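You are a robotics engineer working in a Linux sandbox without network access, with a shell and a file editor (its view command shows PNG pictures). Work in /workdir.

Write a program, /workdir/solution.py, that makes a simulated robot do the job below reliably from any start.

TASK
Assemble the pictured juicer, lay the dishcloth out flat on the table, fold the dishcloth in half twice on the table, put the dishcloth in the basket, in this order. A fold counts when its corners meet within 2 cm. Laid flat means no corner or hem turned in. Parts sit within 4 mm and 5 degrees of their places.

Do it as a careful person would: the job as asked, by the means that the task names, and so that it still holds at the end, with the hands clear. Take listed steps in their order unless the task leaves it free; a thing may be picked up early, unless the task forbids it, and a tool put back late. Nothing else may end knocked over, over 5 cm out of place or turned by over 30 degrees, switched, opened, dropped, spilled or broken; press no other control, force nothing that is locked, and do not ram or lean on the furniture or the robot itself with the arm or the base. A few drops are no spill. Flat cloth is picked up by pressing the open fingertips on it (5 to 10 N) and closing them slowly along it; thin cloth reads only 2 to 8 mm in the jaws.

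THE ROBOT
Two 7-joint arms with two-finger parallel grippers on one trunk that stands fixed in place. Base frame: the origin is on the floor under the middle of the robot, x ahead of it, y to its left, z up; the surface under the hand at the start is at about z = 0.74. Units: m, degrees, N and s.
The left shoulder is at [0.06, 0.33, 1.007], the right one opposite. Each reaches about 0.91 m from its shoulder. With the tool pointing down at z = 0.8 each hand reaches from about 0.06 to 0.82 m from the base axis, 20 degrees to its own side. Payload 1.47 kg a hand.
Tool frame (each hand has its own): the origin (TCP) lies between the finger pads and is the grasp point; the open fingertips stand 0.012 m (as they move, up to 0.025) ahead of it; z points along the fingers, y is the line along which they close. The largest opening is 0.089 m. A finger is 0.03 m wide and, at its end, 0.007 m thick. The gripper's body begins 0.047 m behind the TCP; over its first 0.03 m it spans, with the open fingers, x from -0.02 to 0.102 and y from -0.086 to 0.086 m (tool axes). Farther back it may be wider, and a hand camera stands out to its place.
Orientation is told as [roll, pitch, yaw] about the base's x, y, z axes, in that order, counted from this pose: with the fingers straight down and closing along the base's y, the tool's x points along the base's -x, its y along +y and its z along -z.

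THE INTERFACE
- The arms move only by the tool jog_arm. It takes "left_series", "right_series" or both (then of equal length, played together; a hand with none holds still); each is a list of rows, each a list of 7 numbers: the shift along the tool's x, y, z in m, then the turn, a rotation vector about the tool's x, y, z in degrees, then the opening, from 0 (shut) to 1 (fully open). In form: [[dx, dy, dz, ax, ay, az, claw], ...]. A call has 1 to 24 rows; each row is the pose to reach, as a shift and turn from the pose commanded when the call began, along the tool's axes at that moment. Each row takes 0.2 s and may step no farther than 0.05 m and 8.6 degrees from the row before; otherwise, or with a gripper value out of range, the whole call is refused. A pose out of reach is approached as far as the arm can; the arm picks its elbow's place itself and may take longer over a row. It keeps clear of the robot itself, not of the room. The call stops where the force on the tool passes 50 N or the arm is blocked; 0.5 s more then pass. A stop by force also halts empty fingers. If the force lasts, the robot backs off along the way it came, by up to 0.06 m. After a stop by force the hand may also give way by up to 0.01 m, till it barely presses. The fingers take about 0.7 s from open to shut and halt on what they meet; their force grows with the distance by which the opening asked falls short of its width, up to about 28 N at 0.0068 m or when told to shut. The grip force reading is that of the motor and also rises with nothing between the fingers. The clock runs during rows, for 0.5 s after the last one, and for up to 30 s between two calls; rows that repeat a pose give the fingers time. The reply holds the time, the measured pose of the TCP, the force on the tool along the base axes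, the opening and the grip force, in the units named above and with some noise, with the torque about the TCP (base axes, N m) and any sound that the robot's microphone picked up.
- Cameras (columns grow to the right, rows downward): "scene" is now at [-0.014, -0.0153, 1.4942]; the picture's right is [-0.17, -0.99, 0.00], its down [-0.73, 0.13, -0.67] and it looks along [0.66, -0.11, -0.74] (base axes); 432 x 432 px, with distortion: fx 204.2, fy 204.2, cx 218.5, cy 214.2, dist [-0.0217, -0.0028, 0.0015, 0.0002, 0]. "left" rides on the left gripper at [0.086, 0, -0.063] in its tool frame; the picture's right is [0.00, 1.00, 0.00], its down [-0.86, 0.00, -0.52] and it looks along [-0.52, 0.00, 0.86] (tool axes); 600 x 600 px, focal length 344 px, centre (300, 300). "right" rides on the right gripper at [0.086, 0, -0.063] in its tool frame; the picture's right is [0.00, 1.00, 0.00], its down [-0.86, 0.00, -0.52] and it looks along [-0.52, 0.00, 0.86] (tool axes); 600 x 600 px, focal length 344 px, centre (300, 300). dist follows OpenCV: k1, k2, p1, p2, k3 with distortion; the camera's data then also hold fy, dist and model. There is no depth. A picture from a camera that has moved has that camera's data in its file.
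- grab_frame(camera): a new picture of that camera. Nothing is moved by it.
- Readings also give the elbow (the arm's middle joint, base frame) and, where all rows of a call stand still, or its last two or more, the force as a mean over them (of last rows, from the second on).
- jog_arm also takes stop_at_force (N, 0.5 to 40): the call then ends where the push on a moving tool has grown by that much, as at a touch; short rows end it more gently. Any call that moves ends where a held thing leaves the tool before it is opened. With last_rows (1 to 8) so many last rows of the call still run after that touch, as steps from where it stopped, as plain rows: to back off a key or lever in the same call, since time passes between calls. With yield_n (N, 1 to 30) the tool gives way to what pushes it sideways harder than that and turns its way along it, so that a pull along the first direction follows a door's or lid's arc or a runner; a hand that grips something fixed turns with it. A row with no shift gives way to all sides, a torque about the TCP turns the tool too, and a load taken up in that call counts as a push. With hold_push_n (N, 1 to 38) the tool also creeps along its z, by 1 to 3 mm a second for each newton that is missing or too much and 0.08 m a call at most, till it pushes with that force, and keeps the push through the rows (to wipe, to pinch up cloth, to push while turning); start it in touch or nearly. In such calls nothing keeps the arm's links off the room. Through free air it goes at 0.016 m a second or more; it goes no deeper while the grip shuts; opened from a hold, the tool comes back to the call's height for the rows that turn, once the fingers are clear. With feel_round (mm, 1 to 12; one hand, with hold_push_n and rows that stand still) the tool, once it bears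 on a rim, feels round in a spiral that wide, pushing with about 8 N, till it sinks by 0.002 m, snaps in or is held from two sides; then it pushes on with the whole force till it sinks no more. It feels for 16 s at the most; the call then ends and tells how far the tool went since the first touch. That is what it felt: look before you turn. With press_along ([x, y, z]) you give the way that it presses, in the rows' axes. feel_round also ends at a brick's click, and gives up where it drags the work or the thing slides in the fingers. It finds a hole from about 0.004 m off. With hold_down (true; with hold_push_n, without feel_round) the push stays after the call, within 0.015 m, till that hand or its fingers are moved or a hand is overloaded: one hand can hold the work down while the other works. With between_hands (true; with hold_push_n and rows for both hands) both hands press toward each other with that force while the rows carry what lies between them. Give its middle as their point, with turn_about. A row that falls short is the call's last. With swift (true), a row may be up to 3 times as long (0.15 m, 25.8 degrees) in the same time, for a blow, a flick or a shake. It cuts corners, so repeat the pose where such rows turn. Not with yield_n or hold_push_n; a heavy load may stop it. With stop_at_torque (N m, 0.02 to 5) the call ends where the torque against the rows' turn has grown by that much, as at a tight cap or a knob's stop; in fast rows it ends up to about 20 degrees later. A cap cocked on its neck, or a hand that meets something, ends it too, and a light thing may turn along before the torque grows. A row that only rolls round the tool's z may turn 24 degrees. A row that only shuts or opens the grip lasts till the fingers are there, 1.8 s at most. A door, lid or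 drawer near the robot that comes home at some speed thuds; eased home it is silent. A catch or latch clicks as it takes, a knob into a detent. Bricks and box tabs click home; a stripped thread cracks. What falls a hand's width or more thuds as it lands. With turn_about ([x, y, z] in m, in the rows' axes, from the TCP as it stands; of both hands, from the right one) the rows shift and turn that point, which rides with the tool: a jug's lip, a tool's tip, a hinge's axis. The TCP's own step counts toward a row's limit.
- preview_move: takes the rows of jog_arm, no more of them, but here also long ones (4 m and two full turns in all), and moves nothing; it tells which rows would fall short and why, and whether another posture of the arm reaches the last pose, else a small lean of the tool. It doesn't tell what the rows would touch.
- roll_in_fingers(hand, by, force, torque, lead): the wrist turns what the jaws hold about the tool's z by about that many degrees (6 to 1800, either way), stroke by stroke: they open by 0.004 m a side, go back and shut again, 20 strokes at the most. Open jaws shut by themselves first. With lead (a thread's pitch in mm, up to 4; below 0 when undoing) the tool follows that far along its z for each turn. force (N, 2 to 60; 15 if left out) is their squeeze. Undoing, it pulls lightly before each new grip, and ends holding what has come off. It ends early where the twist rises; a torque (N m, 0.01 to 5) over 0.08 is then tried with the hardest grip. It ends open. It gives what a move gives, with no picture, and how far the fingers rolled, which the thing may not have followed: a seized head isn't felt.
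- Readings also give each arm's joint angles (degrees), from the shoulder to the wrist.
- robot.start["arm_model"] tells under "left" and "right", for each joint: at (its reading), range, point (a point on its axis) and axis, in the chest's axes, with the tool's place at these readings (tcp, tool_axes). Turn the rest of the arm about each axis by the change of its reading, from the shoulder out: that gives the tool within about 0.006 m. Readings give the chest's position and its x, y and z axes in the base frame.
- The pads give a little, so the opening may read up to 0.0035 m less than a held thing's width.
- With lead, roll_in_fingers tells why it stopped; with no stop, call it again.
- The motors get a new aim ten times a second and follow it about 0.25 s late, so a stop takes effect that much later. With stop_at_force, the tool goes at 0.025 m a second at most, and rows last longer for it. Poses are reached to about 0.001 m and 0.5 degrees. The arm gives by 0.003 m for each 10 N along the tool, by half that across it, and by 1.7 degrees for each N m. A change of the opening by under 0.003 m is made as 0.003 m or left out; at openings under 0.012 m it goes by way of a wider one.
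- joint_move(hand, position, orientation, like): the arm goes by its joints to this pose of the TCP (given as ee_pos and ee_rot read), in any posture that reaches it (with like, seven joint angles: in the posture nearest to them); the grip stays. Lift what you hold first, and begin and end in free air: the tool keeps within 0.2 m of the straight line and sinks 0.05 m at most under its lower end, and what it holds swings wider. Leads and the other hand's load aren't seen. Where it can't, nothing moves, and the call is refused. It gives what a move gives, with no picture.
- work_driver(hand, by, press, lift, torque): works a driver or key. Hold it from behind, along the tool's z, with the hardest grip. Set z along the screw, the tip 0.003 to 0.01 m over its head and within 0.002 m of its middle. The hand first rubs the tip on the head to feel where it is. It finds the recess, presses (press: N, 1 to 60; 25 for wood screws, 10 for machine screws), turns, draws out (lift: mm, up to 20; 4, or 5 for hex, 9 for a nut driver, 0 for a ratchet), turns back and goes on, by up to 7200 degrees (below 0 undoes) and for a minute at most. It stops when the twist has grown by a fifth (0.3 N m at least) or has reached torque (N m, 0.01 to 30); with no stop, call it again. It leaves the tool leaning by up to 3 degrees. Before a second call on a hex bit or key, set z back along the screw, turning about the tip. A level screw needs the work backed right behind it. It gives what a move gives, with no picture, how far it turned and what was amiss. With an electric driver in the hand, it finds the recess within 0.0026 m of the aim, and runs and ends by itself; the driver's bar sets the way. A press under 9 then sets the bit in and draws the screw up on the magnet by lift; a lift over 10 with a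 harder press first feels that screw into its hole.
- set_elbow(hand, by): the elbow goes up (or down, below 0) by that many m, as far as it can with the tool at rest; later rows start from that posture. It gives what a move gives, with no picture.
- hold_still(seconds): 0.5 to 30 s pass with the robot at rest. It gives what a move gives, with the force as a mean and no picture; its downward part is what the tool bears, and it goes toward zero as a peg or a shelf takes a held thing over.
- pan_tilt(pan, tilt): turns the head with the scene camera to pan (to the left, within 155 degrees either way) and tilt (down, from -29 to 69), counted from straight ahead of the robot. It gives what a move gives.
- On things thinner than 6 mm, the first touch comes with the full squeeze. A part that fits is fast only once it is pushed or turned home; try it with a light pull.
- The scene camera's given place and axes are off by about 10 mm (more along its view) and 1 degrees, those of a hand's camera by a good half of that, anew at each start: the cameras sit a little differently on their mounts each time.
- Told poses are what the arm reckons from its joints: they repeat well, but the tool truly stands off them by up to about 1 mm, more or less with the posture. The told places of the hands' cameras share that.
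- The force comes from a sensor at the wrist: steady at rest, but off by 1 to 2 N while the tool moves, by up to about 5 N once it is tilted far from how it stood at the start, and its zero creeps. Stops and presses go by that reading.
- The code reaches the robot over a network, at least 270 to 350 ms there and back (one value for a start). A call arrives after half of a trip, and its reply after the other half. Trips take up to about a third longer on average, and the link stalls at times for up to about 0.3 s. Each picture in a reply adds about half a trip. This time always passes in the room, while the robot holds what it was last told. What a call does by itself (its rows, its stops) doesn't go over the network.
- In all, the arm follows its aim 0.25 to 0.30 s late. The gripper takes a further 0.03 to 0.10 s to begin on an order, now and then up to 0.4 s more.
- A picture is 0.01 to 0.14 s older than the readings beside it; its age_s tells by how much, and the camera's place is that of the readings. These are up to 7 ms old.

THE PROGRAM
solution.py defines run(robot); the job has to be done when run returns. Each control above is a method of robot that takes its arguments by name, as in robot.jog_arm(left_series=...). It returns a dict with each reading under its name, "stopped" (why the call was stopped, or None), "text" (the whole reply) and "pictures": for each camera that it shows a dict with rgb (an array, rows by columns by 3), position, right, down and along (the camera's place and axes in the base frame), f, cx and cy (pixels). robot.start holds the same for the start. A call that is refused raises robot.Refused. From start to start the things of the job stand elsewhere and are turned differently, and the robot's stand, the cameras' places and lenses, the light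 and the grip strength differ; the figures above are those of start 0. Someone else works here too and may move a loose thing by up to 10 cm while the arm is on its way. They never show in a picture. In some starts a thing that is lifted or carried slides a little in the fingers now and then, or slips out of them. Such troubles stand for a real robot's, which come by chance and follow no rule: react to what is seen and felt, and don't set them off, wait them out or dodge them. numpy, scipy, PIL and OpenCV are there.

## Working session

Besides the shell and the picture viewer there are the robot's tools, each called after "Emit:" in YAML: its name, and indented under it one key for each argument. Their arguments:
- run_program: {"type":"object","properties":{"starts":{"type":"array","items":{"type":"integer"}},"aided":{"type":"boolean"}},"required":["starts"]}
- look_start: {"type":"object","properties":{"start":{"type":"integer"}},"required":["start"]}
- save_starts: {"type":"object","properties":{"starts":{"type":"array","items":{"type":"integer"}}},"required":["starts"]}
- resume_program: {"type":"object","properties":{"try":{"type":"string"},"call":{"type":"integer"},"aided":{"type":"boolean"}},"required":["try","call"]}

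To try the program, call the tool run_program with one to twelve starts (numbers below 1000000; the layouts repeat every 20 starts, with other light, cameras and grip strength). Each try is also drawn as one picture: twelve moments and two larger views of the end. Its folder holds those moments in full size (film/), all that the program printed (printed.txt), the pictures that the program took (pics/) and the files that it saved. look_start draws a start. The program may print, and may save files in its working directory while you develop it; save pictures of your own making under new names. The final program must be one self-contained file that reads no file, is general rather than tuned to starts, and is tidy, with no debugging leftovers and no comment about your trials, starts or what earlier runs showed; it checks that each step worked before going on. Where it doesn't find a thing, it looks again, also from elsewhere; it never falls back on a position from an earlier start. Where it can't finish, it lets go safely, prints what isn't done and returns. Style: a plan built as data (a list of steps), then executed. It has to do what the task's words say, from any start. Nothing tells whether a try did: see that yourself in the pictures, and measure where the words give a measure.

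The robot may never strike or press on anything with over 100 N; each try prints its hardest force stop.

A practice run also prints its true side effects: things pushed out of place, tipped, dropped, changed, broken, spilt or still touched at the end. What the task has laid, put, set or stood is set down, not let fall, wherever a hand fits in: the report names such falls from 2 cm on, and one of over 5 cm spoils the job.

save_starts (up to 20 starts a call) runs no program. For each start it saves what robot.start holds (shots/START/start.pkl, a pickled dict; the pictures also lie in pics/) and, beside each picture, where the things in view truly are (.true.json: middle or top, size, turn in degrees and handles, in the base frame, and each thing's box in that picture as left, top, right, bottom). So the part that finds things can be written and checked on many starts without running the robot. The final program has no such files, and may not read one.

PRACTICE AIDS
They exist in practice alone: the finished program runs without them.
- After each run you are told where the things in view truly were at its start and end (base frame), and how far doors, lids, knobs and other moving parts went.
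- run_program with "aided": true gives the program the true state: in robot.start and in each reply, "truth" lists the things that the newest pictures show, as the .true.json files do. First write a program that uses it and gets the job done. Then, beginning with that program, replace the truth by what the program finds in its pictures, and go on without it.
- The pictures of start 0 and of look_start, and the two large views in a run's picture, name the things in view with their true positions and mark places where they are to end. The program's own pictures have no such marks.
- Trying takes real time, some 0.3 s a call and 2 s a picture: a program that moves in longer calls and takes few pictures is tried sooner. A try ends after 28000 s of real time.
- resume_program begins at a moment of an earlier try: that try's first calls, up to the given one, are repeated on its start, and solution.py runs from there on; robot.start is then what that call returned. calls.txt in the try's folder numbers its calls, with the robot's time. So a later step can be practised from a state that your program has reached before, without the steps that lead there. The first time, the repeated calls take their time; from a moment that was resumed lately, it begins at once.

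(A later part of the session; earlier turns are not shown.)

View /workdir/v/m.png

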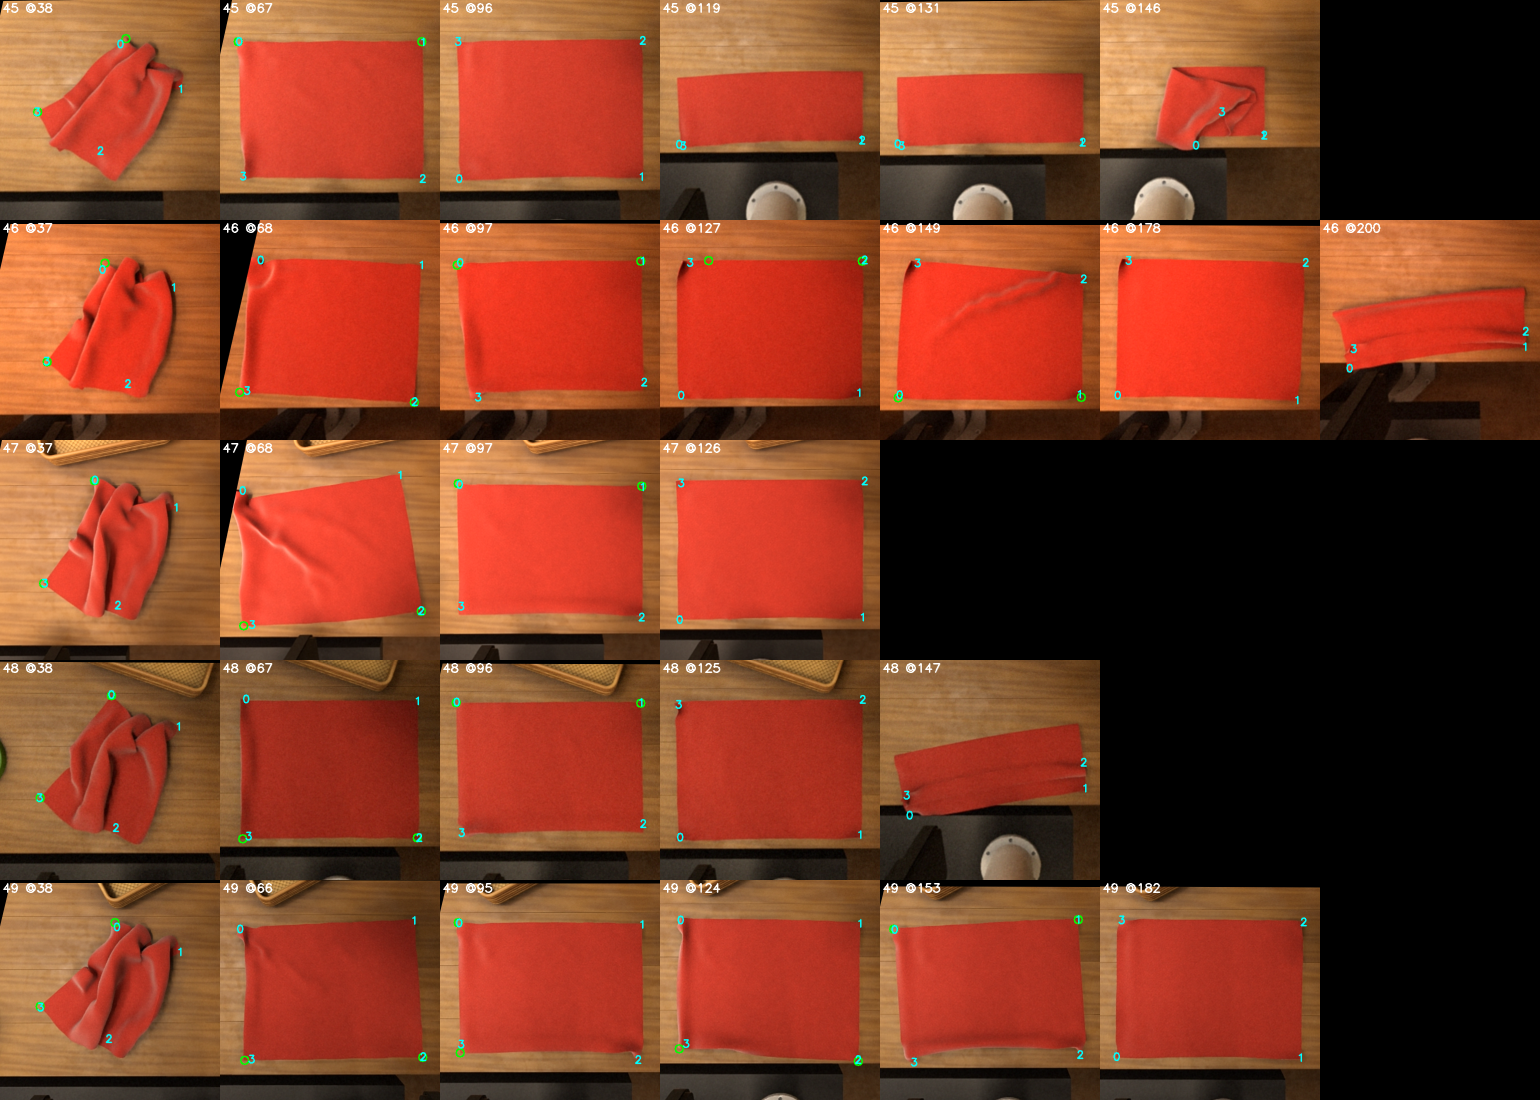

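```bash
cd /workdir && wc -l src/*.py && cat src/e_cloth.py
```

```text
  509 src/a_base.py
  166 src/b_parts.py
  315 src/c_juicer.py
  187 src/d_outline.py
  465 src/e_cloth.py
   56 src/f_plan.py
 1698 total


# ---------------------------------------------------------------- handling the cloth

PINCH_OPENING = 0.042
PINCH_FORCE = 8
PINCH_PITCHES = (0, 6, -6, 12, -12, 18, -18)
PINCH_DEPTHS = (-0.005, 0.002)
CORNER_INSETS = (0.011, 0.024, 0.04, 0.055)
FLAP = PINCH_OPENING + PINCH_DEPTHS[0]
JUICER_SHAPE = ((0.095, TABLE + 0.11), (0.068, TABLE + 0.15), (0.03, TABLE + 0.18))
HANG_HEIGHT = TABLE + 0.39
SLIDE_OPENING = 0.08
BESIDE_BASE = -0.51
OVERHANG = 0.04
SCOOP_LEAN = 45
SCOOP_PATH = ((-0.07, 0.03), (-0.07, -0.048), (-0.009, -0.048), (-0.007, 0.0))


class Slip(Trouble):
    """The cloth has left a hand."""


@dataclass(frozen=True)
class Pinch:
    """The open hand's pose on a hem, the way into the cloth, and the hem's spot beside the fingers."""
    tool: np.ndarray
    inward: np.ndarray
    hem: np.ndarray

    @property
    def flap(self):
        """The way from the hem to the inner finger, where the fingers meet."""
        return tips_of(self.tool, PINCH_OPENING)[:2] + PINCH_OPENING / 2 * self.inward - self.hem


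def pinch_at(hem, inward, yaw, depth, tilt=2, pitch=0):
    """A pinch with the outer finger `depth` inside a hem, at a yaw near the given one."""
    yaw += wrap(bearing(across(inward)) - yaw, 180)
    tool = tips_at(hem + (depth + PINCH_OPENING / 2) * inward, TABLE + FINGER_WIDTH / 2 * abs(toward(pitch)[1]),
                   yaw, pitch * toward(yaw) + tilt * inward, PINCH_OPENING)
    return Pinch(tool, inward, hem)


def tips_of(tool, opening=0.0):
    """A tool's pose, moved to the middle between its fingertips."""
    return tool + np.r_[tip_ahead(opening) * axes_of(tool)[:, 2], 0, 0, 0]


def laying_curve(drop, room, power=1.4):
    """How far back and how high a hand passes so that hanging cloth comes to lie behind it.

    What `room` there is beyond the cloth's `drop` goes into drawing it along, first and last.
    """
    angles, last = np.linspace(0, math.pi / 2, 15), np.clip((room - drop) / 2, 0, 0.025)
    run = min(room, drop)
    curve = np.c_[last + run * (1 - np.sin(angles) ** (2 / power)), (drop - 0.02) * np.cos(angles) ** (2 / power)]
    return np.vstack([(room, curve[0, 1]), curve, (0, 0)])


class Cloth:
    """The dishcloth, its basket, and both hands' work on them."""

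    def __init__(self, body, juicer):
        self.body, self.juicer = body, juicer
        self.outline = self.basket = self.edge = None
        self.pinches, self.tried = {}, []

    # Looking

    def search(self):
        """Find the cloth, the basket and the table's edge from high above."""
        self.body.park("left")
        views = survey(self.body, "right", CLOTH_SURVEY)
        self.basket = find_basket(views, (0.75, -0.3), (0.22, 0.25))
        self.edge = table_edge(views)
        self.outline = Outline(views, (0.45, -0.3), step=0.002)

    def views_of(self, xy, *stations):
        """Pictures by the right hand from stations (shift, slant), with the left hand out of the way."""
        if self.body.aim["left"][1] < 0.3:
            self.body.park("left")
        tools = [viewpoint(np.r_[xy + shift, TABLE], 0.46, 180, slant) for shift, slant in stations]
        return self.body.survey("right", map(self.body.arms["right"].nearest, tools))

    def look(self):
        """Measure the cloth's outline from two sides; look farther afield if it is not to be seen."""
        for _ in range(3):
            views = self.views_of(self.outline.centre, ((-0.1, -0.08), 15), ((-0.1, 0.08), 31))
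            try:
                self.outline = Outline(views, self.outline.centre)
            except Trouble:
                self.search()
                continue
            log("look", SPY.outline(self.outline))
            if self.outline.whole:
                return self.outline
        raise Trouble("the dishcloth is not to be seen as a whole")

    def basket_views(self):
        return self.views_of(self.basket.centre, ((0, -0.08), -10), ((0, 0.08), -15))

    def corner_below(self, hand, corner):
        """A corner as the hovering hand sees it, or None if it is no longer about there."""
        try:
            seen = Outline([self.body.look(hand)], corner.place, half=0.1).same_as(corner)
        except Trouble:
            return None
        log("below", hand, corner.place, seen and (seen.place, round(seen.quality, 2)), SPY.cloth())
        return seen

    # Pinching

    def clearance(self, tool, opening):
        """The hand's distance from the juicer and the basket."""
        points = hand_points(tool, opening)
        radial = np.linalg.norm(points[:, :2] - self.juicer.seen[STAND].foot[:2], axis=1)
        gaps = [np.maximum(radial - radius, points[:, 2] - top) for radius, top in JUICER_SHAPE]
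        gaps.append(np.maximum(self.basket.distance(points[:, :2]), points[:, 2] - BASKET_RIM - 0.005))
        return float(np.min(gaps))

    def plan_corner(self, hand, corner, yaw, depth=PINCH_DEPTHS[0]):
        """A pinch with room and reach on that side of a corner which runs along the yaw, or None."""
        arm = self.body.arms[hand]
        hem, side = sorted((corner.onward, corner.backward), key=lambda way: -abs(way @ toward(yaw)))
        inward = across(hem) * np.sign(across(hem) @ side)
        for deeper, inset, pitch in itertools.product((0, 0.01, 0.02), CORNER_INSETS, PINCH_PITCHES):
            pinch = pinch_at(corner.place + inset * hem, inward, yaw, depth + deeper, pitch=pitch)
            if (not arm.strain(pinch.tool) and not arm.strain(shifted(pinch.tool, z=0.08))
                    and self.clearance(pinch.tool, PINCH_OPENING) > 0.004 and self.body.reaches(hand, pinch.tool)):
                return pinch
        return None

    def hover(self, hand, tool, opening=PINCH_OPENING, elbow_out=0.0):
        body, level = self.body, self.juicer.level()
        if elbow_out:
            body.swing(hand, body.arms[hand].nearest(at_height(tool, level + 0.05)), elbow_out)
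        body.travel(hand, shifted(tool, z=0.08), level, opening)

    def pinch(self, hand, pinch):
        """Press the open fingertips on the cloth and draw the outer one in; tell whether they hold it."""
        body, drawn = self.body, PINCH_OPENING / 2 * pinch.inward
        body.move(hand, shifted(pinch.tool, z=0.04), shifted(pinch.tool, z=0.012), step=0.02)
        tool, shares = body.aim[hand], np.r_[np.zeros(7), np.linspace(0, 1, 12)]
        body.move(hand, *(np.r_[shifted(tool, share * drawn), (1 - share) * PINCH_OPENING] for share in shares),
                  wait=2, hold_push_n=PINCH_FORCE, press_along=(-UP @ axes_of(tool)).tolist())
        for _ in range(2):
            if not body.move(hand, np.r_[shifted(pinch.tool, drawn, 0.012), 0], wait=1):
                break
        log("pinched", hand, body.width(hand), SPY.cloth())
        self.pinches[hand] = pinch
        if not self.holds(hand):
            body.grip(hand, PINCH_OPENING)
            body.move(hand, shifted(pinch.tool, z=0.08))
        return self.holds(hand)

    def holds(self, hand):
        return self.body.opening[hand] == 0 and 0.0007 < self.body.width(hand) < 0.02

    def take_corner(self, hand, corner, yaw, elbow_out=0.0):
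        """Look at a corner from close by and pinch it; tell how far it had moved."""
        pinch, seen = self.plan_corner(hand, corner, yaw), corner
        if pinch:
            self.hover(hand, pinch.tool, elbow_out=elbow_out)
        for depth in PINCH_DEPTHS:
            seen = pinch and self.corner_below(hand, seen)
            pinch = seen and self.plan_corner(hand, seen, yaw, depth)
            if pinch and self.pinch(hand, pinch):
                return length(seen.place - corner.place)
        raise Trouble(f"the {hand} hand has not got hold of the dishcloth")

    def slide(self, spot, *moves):
        """Press on the cloth and lead it over the table through moves (place, twist)."""
        body = self.body
        tool = tips_at(spot, TABLE + 0.004, 180 + wrap(bearing(across(self.outline.lengthwise)), 180),
                       opening=SLIDE_OPENING)
        self.hover("right", tool, SLIDE_OPENING)
        if not self.outline.shows_in(body.look("right")):
            return False
        body.move("right", shifted(tool, z=0.008), step=0.02)
        body.move("right", body.aim["right"], wait=9, hold_push_n=4)
        pressed = body.aim["right"]
        for place, twist in moves:
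            goal = at_height(pressed + pose(place - spot, 0, twist), body.aim["right"][2])
            body.move("right", goal, step=0.008, hold_push_n=4)
        body.move("right", shifted(body.aim["right"], z=0.06))
        return True

    # Carrying

    def tips(self, hand):
        return tips_of(self.body.aim[hand])

    def holding_pose(self, hand, tips):
        return self.body.arms[hand].leaning(tips[:2], tips[2], tips[5], tips[3:5])

    def carry(self, ways, **options):
        """Lead the fingertips that hold the cloth through poses."""
        self.body.follow({hand: [self.holding_pose(hand, tips) for tips in way] for hand, way in ways.items()},
                         **options)
        if not all(map(self.holds, ways)) or "left the tool" in str(self.body.reading["stopped"]):
            raise Slip("the dishcloth has slipped from a hand")

    def hem_ways(self, span, direction, middles):
        """Both hands' ways as they hold a hem that runs in a direction; one behind the other, they lean apart."""
        ways = {"left": [], "right": []}
        for *middle, z in middles:
            apart = ramp(direction, -90, -20) * ramp(z, TABLE + 0.06, TABLE + 0.28)
            near, far = (middle + side * span / 2 * toward(direction) for side in (-1, 1))
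            ways["left"].append(pose(near, z, direction + 180, (0, -60 * apart * ramp(-near[1], 0.02, 0.35))))
            ways["right"].append(pose(far, z, direction + 180, (15 * apart, 30 * apart)))
        return ways

    def smooth_out(self, outwards):
        """Let go by pressing on the table and pushing the hem outward with the leading finger."""
        body, shares = self.body, np.r_[np.zeros(4), np.linspace(0, 1, 12)]
        body.follow({hand: [np.r_[shifted(body.aim[hand], opening / 2 * way), opening]
                            for opening in shares * PINCH_OPENING] for hand, way in outwards.items()},
                    wait=1, hold_push_n=4)
        body.follow({hand: [shifted(body.aim[hand], z=0.06)] for hand in outwards}, step=0.015)
        log("released", SPY.cloth())

    def wipe_out(self, outwards):
        """Let go of a hem that has been turned over, and stroke it flat with the trailing finger."""
        body, ways = self.body, {}
        for hand, way in outwards.items():
            opened = shifted(body.aim[hand], PINCH_OPENING / 2 * way)
            ways[hand] = [np.r_[opened, PINCH_OPENING], shifted(opened, (length(self.pinches[hand].flap) + 0.016) * way)]
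        body.follow(ways, step=0.004)
        body.follow({hand: [shifted(body.aim[hand], z=0.06)] for hand in outwards}, step=0.02)
        log("released", SPY.cloth())

    def outward(self, hand):
        """Where the side of the hand is that was outside the hem as it pinched."""
        pinch = self.pinches[hand]
        return -toward(bearing(pinch.inward) + self.body.aim[hand][5] - pinch.tool[5])

    def put_down(self):
        """Trail what the hands still hold onto the table, and let go of it."""
        body, holding = self.body, list(filter(self.holds, HANDS))
        for hand in HANDS:
            if hand not in holding:
                body.grip(hand, max(body.opening[hand], PINCH_OPENING))
                body.park(hand)
        ways = {hand: [at_height(self.tips(hand), TABLE + 0.006) * [1, 1, 1, 0, 0, 1]] for hand in holding}
        outwards = {hand: self.outward(hand) for hand in holding}
        if len(holding) == 1 and self.tips(*holding)[2] > TABLE + 0.1:
            end = self.place() + (0.15, -0.05)
            ways[holding[0]] = [pose(end - (0, back), TABLE + 0.006 + up, 180) for back, up in laying_curve(0.42, 0.4)]
            outwards[holding[0]] = toward(90)
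        if holding:
            body.follow({hand: [self.holding_pose(hand, tips) for tips in way] for hand, way in ways.items()}, step=0.03)
            self.smooth_out(outwards)

    # Spreading

    def place(self):
        """The near left corner of the place where the cloth is to lie."""
        return np.array([self.edge + 0.022, min(self.juicer.seen[STAND].foot[1] - 0.125, -0.1)])

    def sides(self):
        """Pairs of spots that may share a hem, each with its merit."""
        corners = self.outline.corners
        for (count, first), (other, second) in itertools.permutations(enumerate(corners), 2):
            way = unit(second.place - first.place)
            facing = ramp(min(first.onward @ way, -second.backward @ way), 0.3, 0.8)
            yield first, second, facing * (1.0 if (other - count) % len(corners) == 1 else 0.5)
        for corner, sense in itertools.product(corners, (1, -1)):
            for spot in self.outline.hem_from(corner, sense):
                yield corner, spot, 0.35 * ramp(length(spot.place - corner.place), 0.05, 0.3)

    def best_side(self):
        """The two spots that most surely share a hem and that the hands can take, the left hand's first."""
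        choices = []
        for *pair, merit in self.sides():
            left, right = sorted(pair, key=lambda spot: spot.place @ toward(-45))
            places, apart = np.r_[left.place, right.place], length(left.place - right.place)
            merit *= left.quality * right.quality * ramp(apart, 0.14, 0.2) * ramp(apart, 0.45, 0.41)
            choices.append((merit * 0.5 ** sum(length(places - each) < 0.06 for each in self.tried), left, right))
        for merit, left, right in sorted(choices, key=lambda choice: -choice[0]):
            yaw = bearing(right.place - left.place) + 180
            if merit > 0.004 and self.plan_corner("left", left, yaw) and self.plan_corner("right", right, yaw):
                log("side", round(merit, 3), left.place, left.sense, right.place, right.sense)
                self.tried.append(np.r_[left.place, right.place])
                return left, right
        return None

    def span(self):
        return length(self.tips("right")[:3] - self.tips("left")[:3])

    def tension(self):
        """How hard the hem pulls the hands together."""
        self.body.reading = self.body.robot.hold_still(seconds=0.5)
        return (self.body.force("left") - self.body.force("right")) @ unit(
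            self.tips("right")[:3] - self.tips("left")[:3]) / 2

    def hang(self, direction):
        """Lift the cloth by both hands and draw its hem taut; tell how far apart they are."""
        middle, span = np.r_[self.place() + (0.17, -0.12), HANG_HEIGHT], min(self.span() - 0.01, 0.3)
        self.carry({hand: [at_height(self.tips(hand), TABLE + 0.1), *way]
                    for hand, way in self.hem_ways(span, direction, [middle]).items()}, step=0.03, wait=3)
        slack = self.tension()
        log("hung", span, slack, SPY.cloth())
        for _ in range(5):
            self.carry(self.hem_ways(0.42, direction, [middle]), stop_at_force=3, step=0.01)
            pull = self.tension() - slack
            log("stretched", self.span(), pull, SPY.cloth())
            if pull > 1 or self.span() > 0.41:
                break
        return self.span() - pull / 600 - 0.002

    def shake_out(self, left, right):
        """Take the cloth by two spots of a hem, let it hang and lay it down again."""
        direction = bearing(right.place - left.place)
        self.take_corner("right", right, direction + 180, elbow_out=0.18)
        self.carry({"right": [pose(self.tips("right"), TABLE + 0.03, self.tips("right")[5], (0, 30))]})
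        self.take_corner("left", left, direction + 180)
        span = self.hang(np.clip(direction, -90, -20))
        direction, way, (long, wide) = ((0, toward(90), CLOTH_SIZE) if span < 0.31
                                        else (-90, toward(180), CLOTH_SIZE[::-1]))
        end = np.r_[self.place() + wide / 2 * toward(direction) - FLAP * way, TABLE + 0.008]
        for room in np.arange(long + 0.05, long - 0.15, -0.01):
            middles = [end + np.r_[-back * way, up] for back, up in laying_curve(long - FLAP, room)]
            ways = self.hem_ways(span, direction, [middles[0] + 0.04 * UP, *middles])
            if not self.body.arms["left"].strain(self.holding_pose("left", ways["left"][0])):
                break
        self.carry({hand: way[:1] for hand, way in ways.items()}, step=0.03, wait=4)
        log("over", room, SPY.cloth())
        self.carry({hand: way[1:] for hand, way in ways.items()}, step=0.045)
        log("laid", SPY.cloth())
        turned_over = direction and self.outward("right") @ way < 0
        (self.wipe_out if turned_over else self.smooth_out)(dict.fromkeys(HANDS, way))

    def draw_out(self):
        """Lift the cloth with the right hand, by a corner if one can be had, and trail it onto the table."""
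        for corner in sorted(self.outline.corners, key=lambda corner: -corner.quality):
            yaw = 180 + wrap(bearing(corner.onward), 180)
            if self.plan_corner("right", corner, yaw):
                log("draw", corner.place)
                self.take_corner("right", corner, yaw)
                self.carry({"right": [at_height(self.tips("right"), HANG_HEIGHT)]}, step=0.03)
                return self.put_down()
        raise Trouble("no corner of the dishcloth can be taken")

    def spread(self):
        """Shake the cloth out until it is seen to lie flat."""
        for _ in range(14):
            outline = self.look()
            if outline.is_rectangle(CLOTH_SIZE, 0.014, 0.01) and min(corner.quality for corner in outline.quad) > 0.4:
                return
            side = self.best_side()
            try:
                self.shake_out(*side) if side else self.draw_out()
            except Trouble:
                log("SLIP", sys.exc_info()[1])
                self.put_down()
        raise Trouble("the dishcloth does not lie flat")

    # Folding

    def fold_over(self, targets, height):
        """Carry the pinched spots of a hem over to their targets and let them go at this height."""
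        ways = {}
        for hand, target in targets.items():
            start = self.tips(hand)
            end = pose(target - self.pinches[hand].flap, TABLE + height, start[5])
            arch = 0.36 * length(end[:2] - start[:2])
            ways[hand] = [shifted(start + (end - start) * (1 - math.cos(angle)) / 2, z=arch * math.sin(angle))
                          for angle in np.linspace(0, math.pi, 15)[1:]]
        self.carry(ways, step=0.02, wait=1)
        log("over", SPY.cloth())
        self.wipe_out({hand: -self.outward(hand) for hand in targets})

    def fold_lengthwise(self):
        """Fold the far hem onto the near one with both hands."""
        near_left, near_right, far_right, far_left = self.outline.quad
        targets = {}
        for hand, corner, partner in (("right", far_right, near_right), ("left", far_left, near_left)):
            if self.take_corner(hand, corner, 90) > 0.012:
                raise Trouble("the dishcloth has moved")
            pinch = self.pinches[hand]
            along = across(pinch.inward)
            targets[hand] = partner.place + along * (along @ (pinch.hem - corner.place))
        self.fold_over(targets, 0.008)
        if not self.look().is_rectangle(CLOTH_SIZE / (1, 2), (0.016, 0.012), (0.012, 0.006)):
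            raise Trouble("the corners of the first fold do not meet")

    def ends(self):
        """The middles of the cloth's left and right ends."""
        near_left, near_right, far_right, far_left = (corner.place for corner in self.outline.quad)
        return (near_left + far_left) / 2, (near_right + far_right) / 2

    def fold_across(self):
        """Fold the left end onto the right one with the right hand, after making room beside the juicer."""
        for _ in range(4):
            left, right = self.ends()
            way = unit(right - left)
            pinch = pinch_at(left, way, 180, PINCH_DEPTHS[0], tilt=7)
            if self.clearance(pinch.tool, PINCH_OPENING) < 0.008:
                shift = next(each * toward(-90) for each in np.arange(0.02, 1, 0.01)
                             if self.clearance(shifted(pinch.tool, (0, -each)), PINCH_OPENING) > 0.02)
                self.slide(right - 0.08 * way, (right - 0.08 * way + shift, 0))
            else:
                self.hover("right", pinch.tool)
                if self.outline.shows_in(self.body.look("right")) and self.pinch("right", pinch):
                    self.fold_over({"right": right - 0.013 * way}, 0.014)
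                    break
            self.look()
        if not self.look().is_rectangle(CLOTH_SIZE / 2, (0.016, 0.014), (0.006, 0.012)):
            raise Trouble("the corners of the second fold do not meet")

    # Stowing

    def jut_out(self):
        """Turn the folded cloth and slide its open end over the table's edge, beside the robot's base."""
        for _ in range(3):
            left, right = self.ends()
            middle, twist = (left + right) / 2, wrap(180 - bearing(right - left))
            turning = np.array([self.edge + 0.135, middle[1]])
            end = np.array([self.edge - OVERHANG + length(right - left) / 2, BESIDE_BASE])
            if self.slide(middle, (turning, 0), (turning, twist), (np.r_[turning[0], end[1]], twist), (end, twist)):
                self.outline.centre = end
                return
            self.look()
        raise Trouble("the dishcloth keeps moving")

    def scoop(self):
        """Take the end that juts out between the fingers, from below and above."""
        def jaws(low, opening):
            x, z = np.add(low, (self.edge, TABLE)) + opening / 2 * toward(SCOOP_LEAN)
            return np.r_[tips_at((x, self.outline.centre[1]), z, 90, (SCOOP_LEAN, 0), opening), opening]

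        body, way = self.body, [jaws(low, 0.085) for low in SCOOP_PATH]
        body.move("right", way[0])
        if body.move("right", *way[1:], step=0.012):
            raise Trouble("the right hand is held up at the table's edge")
        body.move("right", *(jaws(SCOOP_PATH[-1], opening) for opening in np.linspace(0.085, 0, 10)), wait=3)
        self.pinches["right"] = pinch_at(self.outline.centre, toward(0), 90, 0)
        log("scooped", body.width("right"), SPY.cloth())

    def stow(self):
        """Take the folded cloth by its open end and lay it in the basket."""
        self.basket = find_basket(self.basket_views(), self.basket.centre, 0.13)
        self.jut_out()
        self.scoop()
        start, way = self.tips("right"), toward(self.basket.yaw)
        drop = CLOTH_SIZE[0] / 2 - OVERHANG
        end = self.basket.centre + (CLOTH_SIZE[0] / 4 - OVERHANG - 0.008) * way
        lifting = [pose(start[:2] + (back, 0), start[2] + up, 90, start[3:5] * (1 - up / drop))
                   for back, up in laying_curve(drop, drop - 0.03)[::-1]]
        laying = [pose(end - back * way, BASKET_FLOOR + 0.012 + up, self.basket.yaw + 270, -15 * way * (1 - up / drop))
                  for back, up in laying_curve(drop + 0.01, drop - 0.02)]
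        high = BASKET_RIM + drop + 0.045
        self.carry({"right": [*lifting, at_height(lifting[-1], high), at_height(laying[0], high)]}, step=0.02, wait=3)
        log("over", SPY.cloth())
        SPY.snap()
        self.carry({"right": laying}, step=0.02)
        self.body.grip("right", 0.024)
        self.body.move("right", shifted(self.body.aim["right"], 0.015 * way, 0.06), step=0.01)
        views = self.basket_views()
        self.basket, self.outline = find_basket(views, self.basket.centre, 0.05), Outline(views, self.basket.centre)
        log("look", SPY.outline(self.outline))
        log("stowed", self.basket.distance(self.outline.points).max())
        if self.basket.distance(self.outline.points).max() > 0.01:
            raise Trouble("the dishcloth is not in the basket")
```

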